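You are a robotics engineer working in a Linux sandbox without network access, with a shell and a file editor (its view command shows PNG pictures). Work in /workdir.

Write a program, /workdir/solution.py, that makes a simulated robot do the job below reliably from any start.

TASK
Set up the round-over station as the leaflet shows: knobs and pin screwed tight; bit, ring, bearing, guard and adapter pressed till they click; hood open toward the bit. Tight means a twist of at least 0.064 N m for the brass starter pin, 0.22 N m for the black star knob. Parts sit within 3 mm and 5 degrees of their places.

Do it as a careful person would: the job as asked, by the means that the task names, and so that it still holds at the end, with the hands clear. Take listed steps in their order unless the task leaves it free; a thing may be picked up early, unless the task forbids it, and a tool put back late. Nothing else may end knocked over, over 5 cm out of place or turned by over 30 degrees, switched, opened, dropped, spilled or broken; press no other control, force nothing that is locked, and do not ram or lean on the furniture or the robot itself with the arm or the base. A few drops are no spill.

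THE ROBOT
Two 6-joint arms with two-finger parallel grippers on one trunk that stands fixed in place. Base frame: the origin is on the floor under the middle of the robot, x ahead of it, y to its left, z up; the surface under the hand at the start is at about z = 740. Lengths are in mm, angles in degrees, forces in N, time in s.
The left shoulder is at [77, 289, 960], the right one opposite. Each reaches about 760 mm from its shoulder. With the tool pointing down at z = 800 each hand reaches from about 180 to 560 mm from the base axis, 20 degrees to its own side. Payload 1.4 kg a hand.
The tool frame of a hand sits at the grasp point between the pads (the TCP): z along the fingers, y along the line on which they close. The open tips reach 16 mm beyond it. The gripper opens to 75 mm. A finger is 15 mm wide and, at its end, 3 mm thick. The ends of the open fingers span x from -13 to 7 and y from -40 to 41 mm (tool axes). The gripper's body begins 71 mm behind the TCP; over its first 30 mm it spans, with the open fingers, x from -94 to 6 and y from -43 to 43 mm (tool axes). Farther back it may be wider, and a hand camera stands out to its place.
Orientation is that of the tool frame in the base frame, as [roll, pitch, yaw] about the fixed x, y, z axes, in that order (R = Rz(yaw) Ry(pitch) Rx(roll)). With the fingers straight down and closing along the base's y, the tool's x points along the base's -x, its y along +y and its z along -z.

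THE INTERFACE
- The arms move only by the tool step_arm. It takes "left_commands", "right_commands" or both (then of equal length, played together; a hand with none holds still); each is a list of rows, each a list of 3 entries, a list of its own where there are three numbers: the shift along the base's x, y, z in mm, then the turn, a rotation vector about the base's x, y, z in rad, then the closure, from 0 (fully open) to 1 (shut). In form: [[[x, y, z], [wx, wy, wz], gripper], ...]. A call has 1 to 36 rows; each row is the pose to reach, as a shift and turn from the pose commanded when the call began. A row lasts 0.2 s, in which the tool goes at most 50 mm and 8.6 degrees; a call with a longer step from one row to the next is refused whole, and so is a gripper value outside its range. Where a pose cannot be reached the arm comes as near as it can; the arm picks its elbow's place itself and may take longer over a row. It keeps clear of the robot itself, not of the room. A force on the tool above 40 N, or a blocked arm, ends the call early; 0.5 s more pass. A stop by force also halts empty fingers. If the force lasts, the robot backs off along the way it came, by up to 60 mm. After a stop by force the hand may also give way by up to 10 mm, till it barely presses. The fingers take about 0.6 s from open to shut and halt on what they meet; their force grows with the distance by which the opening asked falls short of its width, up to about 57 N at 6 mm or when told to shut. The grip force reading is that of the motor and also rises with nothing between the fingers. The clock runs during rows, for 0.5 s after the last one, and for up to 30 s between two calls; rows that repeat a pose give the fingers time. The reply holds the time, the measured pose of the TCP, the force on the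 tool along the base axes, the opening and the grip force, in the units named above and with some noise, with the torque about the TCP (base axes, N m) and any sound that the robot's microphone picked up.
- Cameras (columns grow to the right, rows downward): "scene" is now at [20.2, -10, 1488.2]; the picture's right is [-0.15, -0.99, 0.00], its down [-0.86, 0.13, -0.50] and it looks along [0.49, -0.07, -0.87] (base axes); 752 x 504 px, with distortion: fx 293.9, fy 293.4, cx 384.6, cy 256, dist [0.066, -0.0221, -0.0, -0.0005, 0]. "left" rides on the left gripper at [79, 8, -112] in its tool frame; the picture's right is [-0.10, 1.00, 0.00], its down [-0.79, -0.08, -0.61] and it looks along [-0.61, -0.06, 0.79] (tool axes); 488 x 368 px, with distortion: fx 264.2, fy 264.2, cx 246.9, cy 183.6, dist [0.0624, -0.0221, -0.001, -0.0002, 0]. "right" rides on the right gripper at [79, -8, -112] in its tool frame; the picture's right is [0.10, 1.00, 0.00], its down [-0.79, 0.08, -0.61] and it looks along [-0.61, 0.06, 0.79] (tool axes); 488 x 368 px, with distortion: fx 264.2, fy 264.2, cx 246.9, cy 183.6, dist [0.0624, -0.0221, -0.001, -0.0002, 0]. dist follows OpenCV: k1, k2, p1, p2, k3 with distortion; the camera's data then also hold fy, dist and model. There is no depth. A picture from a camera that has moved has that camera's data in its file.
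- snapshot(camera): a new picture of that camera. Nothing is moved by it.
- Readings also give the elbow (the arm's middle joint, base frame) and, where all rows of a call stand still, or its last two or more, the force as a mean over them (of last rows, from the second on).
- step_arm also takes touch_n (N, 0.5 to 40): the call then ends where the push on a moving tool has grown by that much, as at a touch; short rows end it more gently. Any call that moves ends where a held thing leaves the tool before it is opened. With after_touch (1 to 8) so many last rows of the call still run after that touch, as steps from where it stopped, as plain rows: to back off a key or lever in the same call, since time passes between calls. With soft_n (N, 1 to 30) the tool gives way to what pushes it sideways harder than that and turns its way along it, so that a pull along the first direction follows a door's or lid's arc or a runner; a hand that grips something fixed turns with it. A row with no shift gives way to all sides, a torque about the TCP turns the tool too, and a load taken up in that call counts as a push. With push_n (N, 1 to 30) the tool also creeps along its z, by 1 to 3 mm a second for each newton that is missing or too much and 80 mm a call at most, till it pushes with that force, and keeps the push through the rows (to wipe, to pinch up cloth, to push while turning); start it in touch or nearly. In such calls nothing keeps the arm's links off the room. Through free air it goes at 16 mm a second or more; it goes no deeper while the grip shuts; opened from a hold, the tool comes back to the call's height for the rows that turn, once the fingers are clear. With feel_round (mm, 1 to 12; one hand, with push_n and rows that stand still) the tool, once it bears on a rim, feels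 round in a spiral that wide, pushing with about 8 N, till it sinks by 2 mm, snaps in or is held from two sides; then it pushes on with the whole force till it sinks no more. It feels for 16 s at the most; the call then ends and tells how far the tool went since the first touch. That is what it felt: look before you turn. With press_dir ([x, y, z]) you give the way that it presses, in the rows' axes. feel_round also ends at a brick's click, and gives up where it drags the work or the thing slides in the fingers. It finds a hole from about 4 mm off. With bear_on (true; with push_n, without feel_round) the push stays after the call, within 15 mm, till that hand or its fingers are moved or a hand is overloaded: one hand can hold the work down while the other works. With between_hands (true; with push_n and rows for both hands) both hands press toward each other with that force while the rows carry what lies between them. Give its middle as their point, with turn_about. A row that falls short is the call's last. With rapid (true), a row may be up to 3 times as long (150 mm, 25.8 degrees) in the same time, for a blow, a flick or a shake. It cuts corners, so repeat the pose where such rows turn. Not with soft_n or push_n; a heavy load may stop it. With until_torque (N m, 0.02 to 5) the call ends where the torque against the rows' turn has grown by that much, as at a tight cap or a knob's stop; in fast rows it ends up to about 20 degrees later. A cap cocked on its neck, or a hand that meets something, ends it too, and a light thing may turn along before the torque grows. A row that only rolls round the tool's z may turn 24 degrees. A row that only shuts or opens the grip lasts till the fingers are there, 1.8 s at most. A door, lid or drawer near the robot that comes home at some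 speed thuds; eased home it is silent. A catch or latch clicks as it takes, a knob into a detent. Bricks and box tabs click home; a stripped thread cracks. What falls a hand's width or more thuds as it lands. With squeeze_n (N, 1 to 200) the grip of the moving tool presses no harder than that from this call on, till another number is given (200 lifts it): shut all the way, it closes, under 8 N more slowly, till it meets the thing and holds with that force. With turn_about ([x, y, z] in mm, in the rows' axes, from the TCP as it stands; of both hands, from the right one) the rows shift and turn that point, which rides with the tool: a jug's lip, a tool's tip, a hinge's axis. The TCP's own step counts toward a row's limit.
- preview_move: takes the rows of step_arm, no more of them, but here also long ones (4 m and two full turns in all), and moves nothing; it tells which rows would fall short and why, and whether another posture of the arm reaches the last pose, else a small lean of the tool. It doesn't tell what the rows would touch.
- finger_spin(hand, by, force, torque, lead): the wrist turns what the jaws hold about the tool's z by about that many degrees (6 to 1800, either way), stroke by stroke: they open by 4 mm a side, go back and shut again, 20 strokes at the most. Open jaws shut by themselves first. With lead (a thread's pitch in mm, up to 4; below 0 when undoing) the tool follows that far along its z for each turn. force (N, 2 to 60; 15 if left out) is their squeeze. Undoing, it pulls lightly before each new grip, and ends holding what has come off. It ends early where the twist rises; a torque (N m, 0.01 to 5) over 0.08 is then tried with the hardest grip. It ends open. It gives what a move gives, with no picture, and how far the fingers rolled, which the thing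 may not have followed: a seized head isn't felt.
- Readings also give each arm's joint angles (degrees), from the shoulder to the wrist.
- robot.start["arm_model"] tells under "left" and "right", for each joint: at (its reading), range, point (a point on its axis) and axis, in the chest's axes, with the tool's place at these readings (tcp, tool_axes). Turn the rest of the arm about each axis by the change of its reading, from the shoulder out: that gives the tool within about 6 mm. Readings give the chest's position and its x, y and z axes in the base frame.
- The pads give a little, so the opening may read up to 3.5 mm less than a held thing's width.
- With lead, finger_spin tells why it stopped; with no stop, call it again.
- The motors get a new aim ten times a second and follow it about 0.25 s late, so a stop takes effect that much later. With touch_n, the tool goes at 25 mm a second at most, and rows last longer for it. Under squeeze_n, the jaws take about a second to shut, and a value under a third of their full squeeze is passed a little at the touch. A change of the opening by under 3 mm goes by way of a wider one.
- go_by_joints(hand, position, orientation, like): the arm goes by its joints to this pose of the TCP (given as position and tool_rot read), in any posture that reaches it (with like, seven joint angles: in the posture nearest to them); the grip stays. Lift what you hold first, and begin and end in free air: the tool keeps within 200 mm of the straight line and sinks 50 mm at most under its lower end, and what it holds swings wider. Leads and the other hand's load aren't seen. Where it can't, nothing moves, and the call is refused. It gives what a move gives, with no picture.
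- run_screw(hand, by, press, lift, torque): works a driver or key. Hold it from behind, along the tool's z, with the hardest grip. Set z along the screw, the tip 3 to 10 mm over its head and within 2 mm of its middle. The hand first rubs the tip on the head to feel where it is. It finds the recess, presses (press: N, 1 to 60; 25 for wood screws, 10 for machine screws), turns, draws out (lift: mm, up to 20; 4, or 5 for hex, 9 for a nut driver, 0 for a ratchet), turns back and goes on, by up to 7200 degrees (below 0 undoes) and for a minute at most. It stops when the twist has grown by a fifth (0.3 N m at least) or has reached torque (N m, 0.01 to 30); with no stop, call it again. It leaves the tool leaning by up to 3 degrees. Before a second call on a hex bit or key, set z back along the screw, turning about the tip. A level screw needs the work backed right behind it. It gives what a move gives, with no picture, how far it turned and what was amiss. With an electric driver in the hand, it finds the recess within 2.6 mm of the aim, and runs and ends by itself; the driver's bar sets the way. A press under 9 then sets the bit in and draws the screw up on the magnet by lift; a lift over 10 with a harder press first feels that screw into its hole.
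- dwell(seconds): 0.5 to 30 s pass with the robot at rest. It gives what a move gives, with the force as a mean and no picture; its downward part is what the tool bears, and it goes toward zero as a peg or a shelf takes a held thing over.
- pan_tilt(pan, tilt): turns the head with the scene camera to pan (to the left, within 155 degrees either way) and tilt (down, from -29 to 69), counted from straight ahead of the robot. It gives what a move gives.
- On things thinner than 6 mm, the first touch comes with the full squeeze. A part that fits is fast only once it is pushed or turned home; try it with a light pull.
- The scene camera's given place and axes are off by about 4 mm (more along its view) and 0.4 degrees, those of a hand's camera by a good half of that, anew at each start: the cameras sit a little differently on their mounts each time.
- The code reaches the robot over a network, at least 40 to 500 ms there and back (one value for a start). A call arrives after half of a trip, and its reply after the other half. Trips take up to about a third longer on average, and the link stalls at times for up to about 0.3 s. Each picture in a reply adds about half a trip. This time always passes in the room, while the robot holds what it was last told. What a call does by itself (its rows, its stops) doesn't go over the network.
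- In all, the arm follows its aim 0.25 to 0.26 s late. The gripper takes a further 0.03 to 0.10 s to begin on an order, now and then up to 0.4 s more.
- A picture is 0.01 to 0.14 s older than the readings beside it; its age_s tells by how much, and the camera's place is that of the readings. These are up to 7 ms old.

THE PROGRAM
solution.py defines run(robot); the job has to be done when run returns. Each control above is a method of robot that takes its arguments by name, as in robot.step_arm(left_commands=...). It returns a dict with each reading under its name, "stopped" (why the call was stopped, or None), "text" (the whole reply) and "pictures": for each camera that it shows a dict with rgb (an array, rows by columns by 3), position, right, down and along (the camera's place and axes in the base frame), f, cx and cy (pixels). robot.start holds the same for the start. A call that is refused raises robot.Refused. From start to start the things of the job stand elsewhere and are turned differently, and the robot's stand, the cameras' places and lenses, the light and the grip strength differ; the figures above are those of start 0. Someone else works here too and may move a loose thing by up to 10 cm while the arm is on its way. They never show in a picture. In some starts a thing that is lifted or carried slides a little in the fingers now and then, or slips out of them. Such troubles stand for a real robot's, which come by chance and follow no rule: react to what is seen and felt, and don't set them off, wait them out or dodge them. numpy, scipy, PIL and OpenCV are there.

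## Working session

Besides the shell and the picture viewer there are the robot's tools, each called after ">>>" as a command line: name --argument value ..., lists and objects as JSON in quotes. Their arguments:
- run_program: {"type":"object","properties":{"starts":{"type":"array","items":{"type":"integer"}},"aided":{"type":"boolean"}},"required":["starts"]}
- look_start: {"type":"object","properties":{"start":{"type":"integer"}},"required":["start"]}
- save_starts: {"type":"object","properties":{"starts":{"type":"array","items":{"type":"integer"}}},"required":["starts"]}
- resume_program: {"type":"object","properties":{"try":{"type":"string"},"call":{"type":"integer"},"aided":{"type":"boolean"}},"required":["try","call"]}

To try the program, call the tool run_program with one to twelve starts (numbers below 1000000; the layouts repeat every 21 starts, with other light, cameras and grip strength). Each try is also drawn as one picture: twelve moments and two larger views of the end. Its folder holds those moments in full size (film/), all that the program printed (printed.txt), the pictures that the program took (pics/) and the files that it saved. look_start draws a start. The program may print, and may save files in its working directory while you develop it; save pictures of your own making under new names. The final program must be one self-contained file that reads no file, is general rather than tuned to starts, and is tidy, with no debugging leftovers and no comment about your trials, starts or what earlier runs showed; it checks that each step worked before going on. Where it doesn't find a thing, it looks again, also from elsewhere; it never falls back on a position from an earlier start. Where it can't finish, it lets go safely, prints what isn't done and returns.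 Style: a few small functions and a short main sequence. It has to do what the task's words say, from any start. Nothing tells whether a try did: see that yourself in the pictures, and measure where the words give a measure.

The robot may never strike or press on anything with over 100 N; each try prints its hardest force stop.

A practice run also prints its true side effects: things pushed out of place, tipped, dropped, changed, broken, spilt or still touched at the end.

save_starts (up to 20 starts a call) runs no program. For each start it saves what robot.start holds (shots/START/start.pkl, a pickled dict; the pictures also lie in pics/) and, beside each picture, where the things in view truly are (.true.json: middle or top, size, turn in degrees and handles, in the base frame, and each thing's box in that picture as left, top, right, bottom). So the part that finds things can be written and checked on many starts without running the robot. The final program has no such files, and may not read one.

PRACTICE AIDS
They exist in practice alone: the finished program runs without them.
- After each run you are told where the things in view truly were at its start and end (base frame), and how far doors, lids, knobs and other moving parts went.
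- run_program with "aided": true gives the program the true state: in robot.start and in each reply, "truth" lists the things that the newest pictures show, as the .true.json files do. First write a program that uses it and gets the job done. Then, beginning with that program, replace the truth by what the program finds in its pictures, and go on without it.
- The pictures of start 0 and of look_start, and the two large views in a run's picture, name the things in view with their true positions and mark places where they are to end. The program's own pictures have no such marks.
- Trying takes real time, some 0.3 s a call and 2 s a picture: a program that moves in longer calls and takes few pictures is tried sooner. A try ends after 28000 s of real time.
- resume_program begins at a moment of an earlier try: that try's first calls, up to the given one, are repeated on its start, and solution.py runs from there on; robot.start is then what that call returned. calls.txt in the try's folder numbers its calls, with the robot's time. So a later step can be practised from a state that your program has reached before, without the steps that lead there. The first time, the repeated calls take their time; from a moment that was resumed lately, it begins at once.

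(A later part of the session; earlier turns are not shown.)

```bash
cd /workdir; wc -l src/* dev/*.py; cat src/s1_shapes.py src/s2_kin.py
```

```text
  249 src/s1_shapes.py
   72 src/s2_kin.py
  384 src/s3_world.py
  228 src/s4_motion.py
   52 dev/ba1.py
   52 dev/ba2.py
   48 dev/base.py
   10 dev/build.py
   18 dev/cam.py
  137 dev/core.py
   42 dev/debug.py
   61 dev/e5.py
   38 dev/exp2.py
   29 dev/exp3.py
    7 dev/exp4.py
   34 dev/fing.py
   50 dev/fing2.py
   72 dev/geo.py
   31 dev/kin.py
   32 dev/lay.py
   17 dev/lib.py
   10 dev/mont.py
   16 dev/ov.py
   16 dev/show.py
   28 dev/survey.py
   15 dev/t1.py
 1748 total
"""Sets up the round-over station as its leaflet shows.

Every thing has a small solid model. Its edges are fitted to each picture, and one
Kalman filter joins these fits to the places of the things, the seat of a part in the
fingers and the errors of the arms and cameras. Lengths are in mm, angles in rad.
"""
from functools import lru_cache
from itertools import product

import cv2
import numpy as np
from numpy.linalg import inv, norm
from scipy.spatial import ConvexHull
from scipy.spatial.transform import Rotation

TABLE = 740.0
HANDS = ("left", "right")
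DEG = np.pi / 180


class Trouble(Exception):
    """A step did not work."""


# ---------------------------------------------------------------- poses

def pose(shift=(0, 0, 0), turn=(0, 0, 0)):
    T = np.eye(4)
    T[:3, :3], T[:3, 3] = Rotation.from_rotvec(turn).as_matrix(), shift
    return T


def at(x=0.0, y=0.0, z=0.0, yaw=0.0):
    return pose((x, y, z), (0, 0, yaw))


def moved(T, step):
    """T shifted and turned about its own origin, along the base axes."""
    out = pose(T[:3, 3] + step[:3], step[3:])
    out[:3, :3] = out[:3, :3] @ T[:3, :3]
    return out


def step_between(A, B):
    """The step for which moved(A, step) is B."""
    return np.r_[B[:3, 3] - A[:3, 3], Rotation.from_matrix(B[:3, :3] @ A[:3, :3].T).as_rotvec()]


def carry(T, points):
    return points @ T[:3, :3].T + T[:3, 3]


def adjoint(T):
    R = T[:3, :3]
    return np.block([[R, np.cross(T[:3, 3], R.T).T], [np.zeros((3, 3)), R]])


def yaw_of(T):
    return np.arctan2(T[1, 0], T[0, 0])


def tilt_of(T):
    return np.arccos(np.clip(T[2, 2], -1, 1))


def unit(v):
    return v / (norm(v, axis=-1, keepdims=True) + 1e-12)


# ---------------------------------------------------------------- solids

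def line(a, b, gap=3.0):
    """Samples (place and direction) of a straight edge."""
    a, b = np.array(a, float), np.array(b, float)
    length = norm(b - a)
    n = int(max(1, min(length / gap, 8 + length / 10)))
    return np.c_[a + np.outer((np.arange(n) + .5) / n, b - a), np.tile(unit(b - a), (n, 1))]


def loop(outline, z):
    corners = np.c_[outline, np.full(len(outline), z)]
    return np.vstack([line(a, b) for a, b in zip(corners, np.roll(corners, -1, 0))])


def circle(x, y, r, z):
    a = np.linspace(0, 2 * np.pi, int(10 + 2 * r), endpoint=False)
    return np.c_[x + r * np.cos(a), y + r * np.sin(a), z + 0 * a, -np.sin(a), np.cos(a), 0 * a]


class Solid:
    """A convex piece with its colour, its edges and upright bores (x, y, radius)."""

    def __init__(self, corners, colour, edges=(), bores=(), barrel=None):
        self.corners = np.array(corners, float)
        self.colour, self.bores, self.barrel = colour, bores, barrel
        self.edges = np.vstack([*edges, np.zeros((0, 6))])
        self.planes = np.unique(ConvexHull(self.corners).equations.round(5), axis=0)
        self.middle = (self.corners.max(0) + self.corners.min(0)) / 2
        self.radius = norm(self.corners - self.middle, axis=1).max()

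    def edges_from(self, eye):
        """The edges, with the two sides of a cylinder as that eye sees them."""
        if not self.barrel:
            return self.edges
        x, y, r, low, high = self.barrel
        toward = np.arctan2(eye[1] - y, eye[0] - x)
        aside = np.arccos(min(1, r / np.hypot(eye[0] - x, eye[1] - y)))
        feet = [(x + r * np.cos(a), y + r * np.sin(a)) for a in (toward - aside, toward + aside)]
        return np.vstack([self.edges] + [line((*p, low), (*p, high), 2) for p in feet])


def slab(outline, low, high):
    return [(*p, z) for p in outline for z in (low, high)]


def rectangle(x0, x1, y0, y1):
    return [(x0, y0), (x1, y0), (x1, y1), (x0, y1)]


def box(x0, x1, y0, y1, low, high, colour, bores=(), marks=()):
    outline = rectangle(x0, x1, y0, y1)
    edges = [loop(outline, low), loop(outline, high), *marks]
    edges += [line((*p, low), (*p, high)) for p in outline] + [circle(*b, high) for b in bores]
    return Solid(slab(outline, low, high), colour, edges, bores)


def rod(r, low, high, colour, bore=0, marks=(), x=0, y=0):
    rims = [circle(x, y, radius, z) for radius in (r, bore) if radius for z in (low, high)]
    return Solid(np.vstack(rims)[:, :3], colour, [*rims, *marks],
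                 [(x, y, bore)] if bore else [], (x, y, r, low, high))


def disc(r):
    return circle(0, 0, r, 0)[:, :2]


METAL = (np.nan,) * 3
WHITE, BLACK, DARK, GREY = (200, 200, 200), (25, 25, 28), (45, 45, 48), (62, 62, 68)
WOOD, BOARD, BRASS, SLATE = (175, 150, 110), (130, 95, 60), (170, 125, 30), (105, 115, 120)
YELLOW, ORANGE, RED, BLUE = (200, 165, 25), (220, 90, 25), (180, 45, 45), (35, 75, 160)


def plate_shape():
    """From the middle of the recess, at the top; x points away from the robot."""
    arrow = [(0, 110.3), (-6.9, 96.1), (-2.2, 96.1), (-2.2, 76.8), (2.2, 76.8), (2.2, 96.1), (6.9, 96.1)]
    marks = [circle(x, y, 4, 0) for x in (-62.5, 133.5) for y in (-137.8, 137.8)]
    marks += [loop(np.add(arrow, (-54.5, 0)), 0), circle(0, 0, 28, -6.4)]
    foot = rectangle(-74.3, 144.8, -149.5, 149.5)
    return [box(-74.6, 145.1, -149.8, 149.8, -6.4, 0, WHITE, [(0, 0, 28), (-50, -64.9, 3.1)], marks),
            Solid(slab(foot, -39.8, -6.4), BLACK, [loop(foot, -39.8)], [(0, 0, 28)]),
            Solid(slab(disc(28), -30, -6.4), BLACK, [circle(0, 0, 21.7, -6.4)], [(0, 0, 21.7)]),
            rod(12.2, -30, -11.4, METAL, 5.6),
            rod(3, 0, 15.5, METAL, x=68, y=100), rod(3, 0, 15.5, METAL, x=68, y=-100)]


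def bit_shape():
    solids = [rod(5.8, 0, 25.4, METAL), rod(2.9, 40.3, 49.4, METAL)]
    angles = np.array([-85, -65, -45, -25, -5, 15, 35, 55, 78]) * DEG
    radii = np.array([10.9, 11.9, 12.1, 13.8, 15.9, 16.2, 16.2, 16.2, 16.2])
    for side in (1, -1):
        rim = side * np.c_[radii * np.cos(angles), radii * np.sin(angles)]
        edges = [line((*p, z), (*q, z)) for k, z in ((1, 25.4), (1, 33.8), (.6, 40.3))
                 for p, q in zip(k * rim[:-1], k * rim[1:])]
        rim = np.vstack([rim, -rim[:1]])
        solids += [Solid(slab(rim, 25.4, 33.8), YELLOW, edges), Solid(slab(.6 * rim, 33.8, 40.3), YELLOW)]
    return solids


def knob_shape():
    a = np.linspace(0, 2 * np.pi, 40, endpoint=False)
    star = np.c_[np.cos(a), np.sin(a)] * (14.75 + 2.55 * np.cos(5 * a))[:, None]
    edges = [loop(star, 42), loop(star, 55.5), circle(0, 0, 3.5, 55.5)]
    lobes = [Solid(slab(np.roll(star, 3 - 8 * i, 0)[:7], 42, 55.5), DARK) for i in range(5)]
    return [rod(8.7, 0, 42, DARK), Solid(slab(disc(12.2), 42, 55.5), DARK, edges), *lobes]


def fence_shape():
    """From the middle between its two holes, at the underside."""
    bridge = [line((x, -29.7, z), (x, 29.7, z)) for x in (14.8, 25) for z in (0, 5.7)]
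    solids = [box(-59.8, -41.9, -140, 140, 28.4, 49.9, METAL),
              Solid(slab(rectangle(14.8, 25, -29.7, 29.7), 0, 5.7), METAL, bridge)]
    for s in (-1, 1):
        solids += [box(-59.8, -41.9, s * 22.2, s * 140, 0, 28.4, BOARD),
                   box(-41.9, 25, s * 29.7, s * 140, 0, 5.7, METAL, [(0, s * 100, 3.3)])]
        solids += [rod(2.95, 49.9, 58.9, METAL, x=-50.8, y=s * y) for y in (14, 72, 112)]
    return solids


def hood_shape():
    """Open toward -x."""
    return [box(-28, 28.3, -29.2, 29.2, 32.1, 35.1, GREY), rod(15.8, 35.1, 54, GREY, 12.8),
            box(-28, 28.3, -29.2, -26.2, 0, 32.1, GREY), box(-28, 28.3, 26.2, 29.2, 0, 32.1, GREY),
            box(25.3, 28.3, -29.2, 29.2, 0, 32.1, GREY)]


def feather_shape():
    """From the middle between its two holes, at the underside of the bar; so is the guard."""
    return [box(-9.2, 8, -33.7, 33.7, 0, 9.7, YELLOW, [(0, -20, 3.1), (0, 20, 3.1)]),
            box(-18.4, -9.2, -33.7, 33.7, -7.2, 9.7, YELLOW), box(-8.5, 7.7, -11.1, 11.1, 9.7, 27.2, YELLOW),
            Solid(slab(rectangle(-18.4, -9.2, -31.7, 31.7), -28, -7.2), YELLOW)]


def guard_shape():
    return [box(-9.1, 8, -25, 25, 0, 17.7, ORANGE, [(0, -14, 3.1), (0, 14, 3.1)]),
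            box(-51.2, -9.1, -25.4, 25.4, 0, 3.7, ORANGE), box(-53.8, -51.2, -25.4, 25.4, -19.4, 3.7, ORANGE)]


def leaflet_shape():
    corners = np.array([(0, -210, 0), (0, 210, 0), (149, 210, 258), (149, -210, 258)], float)
    edges = [line(a, b) for a, b in zip(corners, np.roll(corners, -1, 0))]
    return [Solid([*corners, *(corners + (3, 0, 0))], WHITE, edges)]


def finger_shape(side):
    """One finger in the tool frame, with the gripper shut."""
    sections = [[(front, side * outer, z), (back, side * inner, z), (front, side * inner, z),
                 (back, side * (.3 * inner + .7 * outer), z)]
                for z, front, back, inner, outer in ((16, 5.1, -4, 0, 2.95), (8, 6.25, -12.5, 0, 3.55),
                                                     (-9, 5, -25.6, .3, 7.3), (-26, 6.4, -42.8, 1.8, 12.5),
                                                     (-44, 6.2, -56, 2, 20.4), (-72, 8, -85, 2, 27))]
    solids = []
    for i, (a, b) in enumerate(zip(sections, sections[1:])):
        edges = [line(a[k], b[k], 1.5) for k in (0, 1) if i < 4] + ([line(a[2], a[0], .9)] if i == 0 else [])
        solids.append(Solid(a + b, (55, 55, 60), edges))
    return solids


SHAPES = {
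    "table": [Solid(slab(rectangle(100, 950, -620, 900), -20, 0), SLATE)],
    "plate": plate_shape(), "leaflet": leaflet_shape(), "holder": [box(-120, 120, -80, 80, 0, 18, WOOD)],
    "bit": bit_shape(), "ring": [rod(27.7, 0, 6.4, RED, 17.9)], "pin": [rod(6.8, 0, 29, BRASS)],
    "bearing": [rod(9.5, 0, 7.4, METAL, marks=[circle(0, 0, 8.1, 7.4), circle(0, 0, 5, 7.4)])],
    "knob": knob_shape(), "featherboard": feather_shape(), "guard": guard_shape(),
    "fence": fence_shape(), "hood": hood_shape(),
    "adapter": [rod(19.6, 0, 20.3, BLUE), rod(17.2, 20.3, 44.9, BLUE, 13.3)],
    "palm": [Solid(slab(rectangle(-94, 10, -68, 68), -101, -55), DARK)],
}
FINGERS = {side: finger_shape(side) for side in (-1, 1)}
ON_HOLDER = {
    "bit": at(-95, 48, 4), "pin": at(-95, 0, 18), "bearing": at(-95, -48, 23.2), "ring": at(23, 40, 26),
    "left knob": at(-41, 40, 18, -.31), "right knob": at(-41, -40, 18, -.31), "guard": at(47.2, -40.2, 38),
    "left featherboard": at(99.3, 41, 46), "right featherboard": at(99.3, -41, 46),
}


def kind_of(name):
    return name.split()[-1]


# ---------------------------------------------------------------- the arms' joints

JOINT_ZERO = np.array([0, 0, 90, 90, 90, 0]) * DEG
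JOINT_RANGE = np.array([(-140, 165), (-80, 112), (24, 170), (-85, 85), (6, 174), (-116, 116)]) * DEG
DOWN = np.diag([-1.0, 1, -1, 1])


def side_of(hand):
    return 1 if hand == "left" else -1


def chain(hand, q):
    """The tool's pose, and each joint's place and axis, at these joint angles."""
    s = side_of(hand)
    places = np.array([(60, 0, 919), (80, 0, 960), (80, 0, 1224), (325, 0, 1284), (325, 0, 1210), (325, 0, 1175.)])
    places[:, 1] = 300 * s
    axes = np.array([(0, 0, -s), (0, 1, 0), (0, 1, 0), (0, 1, 0), (s, 0, 0), (0, 0, s)], float)
    turns = Rotation.from_rotvec(axes * (q - JOINT_ZERO)[:, None]).as_matrix()
    T, links = np.eye(4), []
    for place, turn in zip(places, turns):
        T[:3, 3] += T[:3, :3] @ (place - turn @ place)
        T[:3, :3] = T[:3, :3] @ turn
        link = T.copy()
        link[:3, 3] = carry(T, place)
        links.append(link)
    T[:3, 3] = carry(T, np.array([281, 300 * s, 1043.7]))
    links = np.array(links)
    return T @ DOWN, links, np.einsum("nij,nj->ni", links[:, :3, :3], axes)


def joint_jacobian(T, links, axes):
    return np.vstack([np.cross(axes, T[:3, 3] - links[:, :3, 3]).T, axes.T])


def joints_for(hand, T):
    """The joint angles of a tool pose with the elbow up; None out of reach."""
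    s = side_of(hand)
    R = (T @ DOWN)[:3, :3]
    roll_axis, centre = R[:, 2], T[:3, 3] + R @ (44, 0, 166.3)
    swing = np.arctan2(centre[1] - 300 * s, centre[0] - 60)
    ahead, across = np.array([np.cos(swing), np.sin(swing), 0]), np.array([-np.sin(swing), np.cos(swing), 0])
    lean, slope = -np.arcsin(roll_axis @ across), np.arctan2(roll_axis @ ahead, roll_axis[2])
    u = (centre - (60, 300 * s, 0)) @ ahead + 74 * np.sin(slope) - 20
    v = centre[2] + 74 * np.cos(slope) - 960
    upper, fore, kink = 264, np.hypot(245, 60), np.arctan2(245, 60)
    bend = (u * u + v * v - upper ** 2 - fore ** 2) / (2 * upper * fore)
    if abs(bend) > 1:
        return None
    bend = np.arccos(bend)
    shoulder = np.arctan2(u, v) - np.arctan2(fore * np.sin(bend), upper + fore * np.cos(bend))
    wrist = Rotation.from_euler("ZYX", [swing, slope, lean]).as_matrix().T @ R
    q = JOINT_ZERO + (-s * swing, shoulder, bend - kink, slope - shoulder - bend + kink, s * lean, s * yaw_of(wrist))
    return q if joint_room(q) > 0 else None


def joint_room(q):
    return min((q - JOINT_RANGE[:, 0]).min(), (JOINT_RANGE[:, 1] - q).min())


def error_basis(hand, q):
    """How a misplaced link, or a joint that sags under the arm's weight, moves the tool."""
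    T, links, axes = chain(hand, q)
    columns = [adjoint(at(*-T[:3, 3]) @ link) for link in (at(*links[0, :3, 3]), *links)]
    masses = np.array([0, 1.5, 1.0, .4, .4, .9])
    centres = (links[:, :3, 3] + np.vstack([links[1:, :3, 3], T[:3, 3]])) / 2
    loads = [axes[j] @ np.cross(masses[j:] @ (centres[j:] - links[j, :3, 3]), (0, 0, -.01)) for j in range(1, 5)]
    return np.hstack(columns + [joint_jacobian(T, links, axes)[:, 1:5] * loads])


ARM_DOUBT = np.r_[np.tile([1.5] * 3 + [.6 * DEG] * 3, 7), np.array([.1, .1, .4, .4]) * DEG]
```

```bash
cd /workdir; cat src/s3_world.py
```

```text
# ---------------------------------------------------------------- what is known of the room

def doubt(across, up, tilt, yaw):
    """Standard deviations of a pose, from mm and degrees."""
    return np.array([across, across, up, tilt * DEG, tilt * DEG, yaw * DEG])


SLACK = doubt(.6, .6, .15, .15)
ON_TABLE, SEATED = doubt(10, .3, .1, 7), doubt(.25, .25, .3, .6)


class World:
    """Kalman filter. A frame rests on its parent: the base (None), a thing or a hand."""

    def __init__(self):
        self.x, self.P = np.zeros(0), np.zeros((0, 0))
        self.slots, self.rest, self.parent = {}, {}, {}
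        self.read, self.basis, self.opening = {}, {}, {}
        self.things = []
        for hand in HANDS:
            self.forget(hand + " arm", ARM_DOUBT)
            self.forget(hand + " slack", SLACK)
        self.put("table", None, at(z=TABLE), np.zeros(6))

    def forget(self, key, sigma):
        if key not in self.slots:
            self.slots[key] = len(self.x) + np.arange(len(sigma))
            self.x, self.P = np.pad(self.x, (0, len(sigma))), np.pad(self.P, (0, len(sigma)))
        i = self.slots[key]
        self.x[i] = self.P[i] = self.P[:, i] = 0
        self.P[i, i] = np.square(sigma)

    def loosen(self, key, sigma):
        self.P[self.slots[key], self.slots[key]] += np.square(sigma)

    def put(self, name, parent, rest, sigma):
        self.parent[name], self.rest[name] = parent, rest
        self.forget(name, sigma)
        if kind_of(name) in SHAPES and name not in self.things:
            self.things.append(name)

    def attach(self, name, parent, sigma):
        """Leave a thing where it is, and let it follow another frame from now on."""
        self.put(name, parent, inv(self.pose(parent)) @ self.pose(name), sigma)

    def note_arm(self, hand, read, q):
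        if hand in self.read:
            kept = np.exp(-norm(step_between(self.read[hand], read) * [1, 1, 1, 200, 200, 200]) / 150)
            i = self.slots[hand + " slack"]
            self.x[i] *= kept
            self.P[i] *= kept
            self.P[:, i] *= kept
            self.loosen(hand + " slack", SLACK * np.sqrt(1 - kept ** 2))
        self.read[hand], self.basis[hand] = read, error_basis(hand, q)

    def arm_error(self, hand, basis):
        return basis @ self.x[self.slots[hand + " arm"]] + self.x[self.slots[hand + " slack"]]

    def pose(self, name):
        if name is None:
            return np.eye(4)
        if name in HANDS:
            return moved(self.read[name], self.arm_error(name, self.basis[name]))
        return self.pose(self.parent[name]) @ self.rest[name] @ pose(*np.split(self.x[self.slots[name]], 2))

    def jacobian(self, name):
        """The twist of a frame about the base's origin for each entry of the state."""
        if name is None:
            return np.zeros((6, len(self.x)))
        if name in HANDS:
            J, about = self.jacobian(None), adjoint(at(*self.pose(name)[:3, 3]))
            J[:, self.slots[name + " arm"]], J[:, self.slots[name + " slack"]] = about @ self.basis[name], about
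            return J
        J = self.jacobian(self.parent[name])
        J[:, self.slots[name]] = adjoint(self.pose(name))
        return J

    def family(self, name):
        """A thing and all that rests on it."""
        return [name] + [n for child in self.things if self.parent[child] == name for n in self.family(child)]

    def pieces(self, name):
        """The solids of a thing or of a hand's fingers, with their poses."""
        T = self.pose(name)
        if name in HANDS:
            return [(T @ at(y=side * self.opening[name] / 2), FINGERS[side]) for side in (-1, 1)]
        return [(T, SHAPES[kind_of(name)])]

    def scene(self, without=()):
        palms = [(self.pose(hand), SHAPES["palm"]) for hand in HANDS if hand not in without]
        return palms + [p for name in (*self.things, *HANDS) if name not in without for p in self.pieces(name)]


def cast(pieces, eye, rays):
    """Distance, colour and upward part of the normal where each ray first meets a solid."""
    depth, colour, up = np.full(len(rays), np.inf), np.full((len(rays), 3), np.nan), np.zeros(len(rays))
    for T, solids in pieces:
        start, ways = carry(inv(T), eye), rays @ T[:3, :3]
        for solid in solids:
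            centre = solid.middle - start
            k = np.flatnonzero(centre @ centre - (ways @ centre) ** 2 < solid.radius ** 2)
            if not len(k):
                continue
            normals = solid.planes[:, :3]
            closing = ways[k] @ normals.T + 1e-9
            reach = -(normals @ start + solid.planes[:, 3]) / closing
            entries = np.where(closing < 0, reach, -np.inf)
            enter, leave = entries.max(1), np.where(closing > 0, reach, np.inf).min(1)
            rising = (normals @ T[2, :3])[entries.argmax(1)]
            for x, y, r in solid.bores:
                flat = ways[k, :2]
                off = start[:2] + flat * enter[:, None] - (x, y)
                a, b, c = (flat * flat).sum(1) + 1e-12, (off * flat).sum(1), (off * off).sum(1) - r * r
                enter = np.where(c < 0, enter + (np.sqrt(np.maximum(b * b - a * c, 0)) - b) / a, enter)
                rising = np.where(c < 0, 0, rising)
            hit = (0 < enter) & (enter < np.minimum(leave, depth[k]))
            depth[k[hit]], colour[k[hit]], up[k[hit]] = enter[hit], solid.colour, rising[hit]
    return depth, colour, up


def clearance(pieces, points):
    """How far each point stays from the solids at least, up to 40 mm."""
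    gaps = np.full(len(points), 40.0)
    for T, solids in pieces:
        local = carry(inv(T), points)
        for solid in solids:
            k = np.flatnonzero(((local - solid.middle) ** 2).sum(1) < (solid.radius + 40) ** 2)
            if len(k):
                outside = (local[k] @ solid.planes[:, :3].T + solid.planes[:, 3]).max(1)
                for x, y, r in solid.bores:
                    outside = np.maximum(outside, r - norm(local[k, :2] - (x, y), axis=1))
                gaps[k] = np.minimum(gaps[k], outside)
    return gaps


# ---------------------------------------------------------------- pictures

def camera_pose(picture):
    axes = np.array([picture["right"], picture["down"], picture["along"]]).T
    return pose(picture["position"], Rotation.from_matrix(axes).as_rotvec())


class Picture:
    def __init__(self, data, camera):
        self.frame, self.rgb, self.fields = camera + " camera", data["rgb"].astype(np.float32), {}
        self.size = np.array(self.rgb.shape[1::-1])
        self.f, self.c = np.array([data["f"], data["fy"]]), np.array([data["cx"], data["cy"]])
        self.dist = np.array(data["dist"], float)
        smooth = cv2.GaussianBlur(self.rgb, (0, 0), .7)
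        gx, gy = cv2.Sobel(smooth, -1, 1, 0, scale=.25), cv2.Sobel(smooth, -1, 0, 1, scale=.25)
        scale = 1 / (np.sqrt((gx * gx + gy * gy).sum(2, keepdims=True)) + 20)
        gx, gy = gx * scale, gy * scale
        self.gradients = np.dstack([gx, gy, (gx * gx - gy * gy).sum(2), 2 * (gx * gy).sum(2)])

    def pixels(self, points):
        """Where points in the camera's frame show."""
        z = np.maximum(points[..., 2], 1e-3)
        x, y = np.clip(points[..., 0] / z, -1.7, 1.7), np.clip(points[..., 1] / z, -1.2, 1.2)
        k1, k2, p1, p2, k3 = self.dist
        r = x * x + y * y
        gain = 1 + r * (k1 + r * (k2 + r * k3)) + 2 * (p1 * y + p2 * x)
        return np.stack([x * gain + p2 * r, y * gain + p1 * r], -1) * self.f + self.c

    def rays(self, pixels):
        K = np.array([[self.f[0], 0, self.c[0]], [0, self.f[1], self.c[1]], [0, 0, 1]])
        flat = cv2.undistortPoints(pixels.reshape(-1, 1, 2), K, self.dist).reshape(-1, 2)
        return unit(np.c_[flat, np.ones(len(flat))])

    def inside(self, pixels):
        return ((pixels > 3) & (pixels < self.size - 4)).all(-1)

    def response(self, pixels, edges, blur):
        """How well the picture's gradients suit the edges, for each set of pixel places."""
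        if blur not in self.fields:
            field = cv2.GaussianBlur(self.gradients, (0, 0), blur) * np.sqrt(1 + blur ** 2 / 2, dtype=np.float32)
            field[[0, -1]] = field[:, [0, -1]] = 0
            self.fields[blur] = field.reshape(-1, 8)
        u, v = np.clip(pixels + .5, 0, self.size - 1).astype(np.int32).T
        n, step = edges.normals, edges.steps
        plain = np.where(step.any(1), .3, 1)
        wanted = np.c_[step * n[:, :1], step * n[:, 1:], plain * (n[:, 0] ** 2 - n[:, 1] ** 2), plain * 2 * n.prod(1)]
        found = self.fields[blur].take((v * self.size[0] + u).T, axis=0)
        return found.reshape(len(found), -1) @ wanted.astype(np.float32).ravel()

    def profiles(self, edges, reach):
        """The contrast across each edge, in steps of half a pixel."""
        offsets = np.arange(-reach - 1, reach + 1.1, .5)
        along = edges.normals[:, ::-1] * (1, -1)
        across = edges.pixels[:, None] + offsets[:, None] * edges.normals[:, None]
        rgb = sum(cv2.remap(self.rgb, (across + k * along[:, None]).astype(np.float32), None, cv2.INTER_CUBIC,
                            borderMode=cv2.BORDER_REPLICATE) for k in (-.8, 0, .8)) / 3
        change = (rgb[:, 4:] + rgb[:, 3:-1] - rgb[:, :-4] - rgb[:, 1:-3]) / 3
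        size, agreed = norm(change, axis=2), np.einsum("nsc,nc->ns", change, edges.steps)
        agreed = np.maximum(agreed, 0) * np.clip(1.4 * agreed / (size + 1e-6), 0, 1)
        return np.where(edges.steps.any(1)[:, None], agreed, size), offsets[2:-2]


def nearest_peaks(profiles, offsets, expected, width):
    """For each edge, the offset and weight of the clearest contrast near the expected offset."""
    middle = profiles[:, 1:-1]
    peak = (middle >= profiles[:, :-2]) & (middle > profiles[:, 2:]) & (middle > 4)
    worth = peak * middle / (middle + 15) * np.exp(-.5 * ((offsets[1:-1] - expected[:, None]) / width) ** 2)
    i, j = np.arange(len(worth)), worth.argmax(1)
    a, b, c = profiles[i, j], profiles[i, j + 1], profiles[i, j + 2]
    found = worth[i, j] > 0
    return found * (offsets[j + 1] + .25 * (a - c) / np.minimum(a - 2 * b + c, -1e-6)), found * b / (b + 15)


class Edges:
    """The edge samples of some things that a picture should show."""

    def __init__(self, world, picture, names, blockers, most=2000):
        camera = world.pose(picture.frame)
        eye, into = camera[:3, 3], inv(camera)
        parts = [(i, into @ T, solid.edges_from(carry(inv(T), eye)))
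                 for i, name in enumerate(names) for T, solids in world.pieces(name) for solid in solids]
        self.owners = np.concatenate([np.full(len(e), i) for i, _, e in parts])
        self.points = np.vstack([carry(T, e[:, :3]) for _, T, e in parts])
        ways = np.vstack([e[:, 3:] @ T[:3, :3].T for _, T, e in parts])
        self.pixels = picture.pixels(self.points)
        along = picture.pixels(self.points + .5 * ways) - self.pixels
        self.normals, self.steps = unit(along)[:, ::-1] * (1, -1), np.zeros_like(ways)
        depth = self.points[:, 2]
        self.keep((depth > 30) & picture.inside(self.pixels) & (norm(along, axis=1) * depth > .1 * picture.f[0]))
        self.thin(3 * most)
        if len(self.points):
            self.drop_hidden(picture, camera, blockers)
        self.thin(most)

    def keep(self, which):
        self.__dict__ = {key: value[which] for key, value in vars(self).items()}

    def thin(self, most):
        self.keep(np.random.default_rng(0).permutation(len(self.points))[:most])

    def drop_hidden(self, picture, camera, blockers):
        """Also notes the change of colour across an edge, where the model can tell it."""
        beside = [picture.rays(self.pixels + k * self.normals) for k in (1.3, -1.3)]
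        rays = np.vstack([unit(self.points), *beside]) @ camera[:3, :3].T
        depth, colour, up = (a.reshape(3, len(self.points), -1) for a in cast(blockers, camera[:3, 3], rays))
        lit = colour * (.8 + .2 * up)
        step = np.nan_to_num(lit[1] - lit[2]) * (colour[1] != colour[2]).any(1, keepdims=True)
        self.steps = unit(step) * (norm(step, axis=1, keepdims=True) > 35)
        self.keep((depth[..., 0] + [[1], [12], [12]] > norm(self.points, axis=1)).all(0))

    def flow(self, picture):
        """Pixel motion for a twist of the samples in the camera's frame."""
        x, y, z = self.points.T
        shift = np.moveaxis(np.array([[z, 0 * z, -x], [0 * z, z, -y]]) / z ** 2, 2, 0) * picture.f[:, None]
        return np.concatenate([shift, np.cross(self.points[:, None], shift)], axis=2)


# ---------------------------------------------------------------- fitting the models

def relative(world, picture, names):
    """The twists of things in the camera's frame for each entry of the state."""
    into, own = adjoint(inv(world.pose(picture.frame))), world.jacobian(picture.frame)
    return np.vstack([into @ (world.jacobian(name) - own) for name in names])


def align(picture, edges, spread):
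    """Random search for the twist, within its covariance, that lays the edges on the picture."""
    rng, flow = np.random.default_rng(0), edges.flow(picture)
    metric, firmness = np.einsum("nij,nik->jk", flow, flow) / len(flow), inv(spread)
    width = np.sqrt(np.trace(metric @ spread))
    if width < 1.2:
        return np.zeros(6)

    def draw(covariance, n):
        return rng.normal(size=(n, 6)) @ np.linalg.cholesky((covariance + covariance.T) / 2).T

    twists = draw(2 * spread, int(np.clip(300 * width, 800, 4000)))
    for blur in [b for b in (6, 4, 3, 2, 1.5) if b < width / 2] + [1.5, 1, 1]:
        places = edges.pixels + (twists @ flow.reshape(-1, 6).T).reshape(len(twists), -1, 2)
        worth = picture.response(places, edges, blur) - .3 * ((twists @ firmness) * twists).sum(1)
        best = twists[np.argsort(-worth)[:24]]
        steps = draw(inv(firmness + metric / blur ** 2), 600) * rng.uniform(.1, 1, (600, 1))
        twists = np.vstack([best, np.tile(best, (25, 1)) + steps])
    return best[0]


def fit(world, picture, names, least=.45):
    """Fit things that move as one. Returns how much of each shows as its model says (None: out of view).

    The filter takes the result in only if the share of all edges is at least `least`.
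    """
    start = world.x.copy()
    edges = Edges(world, picture, names, world.scene(), 300)
    if len(edges.points) < 12:
        return dict.fromkeys(names)
    G = relative(world, picture, names[:1])
    scatter = adjoint(at(*edges.points.mean(0))) * doubt(.06, .12, .06, .06)
    spread = G @ world.P @ G.T + scatter @ scatter.T
    world.x += world.P @ G.T @ np.linalg.solve(spread, align(picture, edges, spread))
    for widths in ((2.5, 2, 1.5, 1), (1, .8, .7)):
        edges, G = Edges(world, picture, names, world.scene()), relative(world, picture, names)
        if len(edges.points) < 12:
            world.x = start
            return dict.fromkeys(names)
        n = len(edges.points)
        A = np.zeros((n, len(names), 6))
        A[np.arange(n), edges.owners] = np.einsum("ni,nij->nj", edges.normals, edges.flow(picture))
        A = A.reshape(n, -1)
        spread = G @ world.P @ G.T + np.kron(np.eye(len(names)), scatter @ scatter.T)
        profiles, offsets = picture.profiles(edges, 2 + int(2 * widths[0]))
        behind, twist = G @ (start - world.x), np.zeros(len(G))
        for width in widths:
            found, weight = nearest_peaks(profiles, offsets, A @ twist, width)
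            weight *= np.where(edges.steps.any(1), 1, .6) / (1 + ((found - A @ twist) / (.7 * width)) ** 2) ** 2
            information = A.T @ (A * weight[:, None])
            gain = inv(np.eye(len(G)) + information @ spread)
            pull = gain @ A.T @ (weight * (found - A @ behind))
            twist = behind + spread @ pull
        world.x = start + world.P @ G.T @ pull
    met = (weight > 0) & (abs(found - A @ twist) < 1)
    if met.mean() < least:
        world.x = start
    else:
        world.P -= world.P @ G.T @ gain @ information @ G @ world.P
        world.P = (world.P + world.P.T) / 2
    counts = np.bincount(edges.owners, minlength=len(names))
    return {name: met[edges.owners == i].mean() if counts[i] >= 12 else None for i, name in enumerate(names)}


def free_spots(world, picture, name, area):
    """Places on the table with room for a thing, that no other thing hides."""
    spots = np.array(list(product(np.arange(*area[:2], 6), np.arange(*area[2:], 6), [TABLE + 30])))
    corners = np.vstack([solid.corners[:, :2] for solid in SHAPES[kind_of(name)]])
    room = min(*corners.max(0), *-corners.min(0), 30) - 4
    camera = world.pose(picture.frame)
    ways = spots - camera[:3, 3]
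    others = world.scene(["table", *world.family(name)])
    clear = (cast(others, camera[:3, 3], unit(ways))[0] > norm(ways, axis=1)) & (clearance(others, spots) > room)
    return spots[clear & picture.inside(picture.pixels(carry(inv(camera), spots)))] - (0, 0, 30)


def candidates(world, picture, name, area, yaws, lift):
    """The likeliest poses of a thing that stands on the table."""
    family, camera = world.family(name), world.pose(picture.frame)
    spots = free_spots(world, picture, name, area) + (0, 0, lift)
    if not len(spots):
        return []
    middle = spots[norm(spots - spots.mean(0), axis=1).argmin()]
    shifts = ((spots - middle) @ camera[:3, :3]).astype(np.float32)
    blur = np.clip(round(6 * picture.f[0] / norm(middle - camera[:3, 3])), 2, 6)
    found = []
    for yaw in yaws:
        world.put(name, None, at(*middle, yaw), ON_TABLE)
        edges = Edges(world, picture, family, [p for n in family + ["table"] for p in world.pieces(n)], 90)
        if len(edges.points) > 12:
            worth = np.concatenate([picture.response(picture.pixels(edges.points + part[:, None]), edges, blur)
                                    for part in np.array_split(shifts, 12)]) / len(edges.points)
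            found += [(worth[i], *spots[i], yaw) for i in np.argsort(-worth)[:30]]
    kept = []
    for _, *place, yaw in sorted(found, reverse=True):
        T = at(*place, yaw)
        if all(norm(step_between(T, other) * [1, 1, 1, 60, 60, 60]) > 20 for other in kept):
            kept.append(T)
            if len(kept) == 6:
                break
    return kept


def search(world, picture, name, area, yaws, lift=0):
    """Look for a thing all over an area. Returns whether it was found."""
    trials = []
    for T in candidates(world, picture, name, area, yaws, lift):
        world.put(name, None, T, ON_TABLE)
        x, P = world.x.copy(), world.P.copy()
        fit(world, picture, world.family(name), 0)
        edges = Edges(world, picture, world.family(name), world.scene())
        others = world.scene(["table", *world.family(name)])
        if len(edges.points) > 25 and clearance(others, carry(world.pose(picture.frame), edges.points)).min() > -5:
            worth = picture.response(edges.pixels[None], edges, 1)[0] / (len(edges.points) + 25)
            trials.append((worth, world.pose(name)))
        world.x, world.P = x, P
    worth, T = max(trials, key=lambda trial: trial[0], default=(0, at()))
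    world.put(name, None, at(*T[:2, 3], TABLE + lift, yaw_of(T)), ON_TABLE)
    world.trials = trials
    if worth > .05:
        fit(world, picture, world.family(name), 0)
    return worth > .05
```

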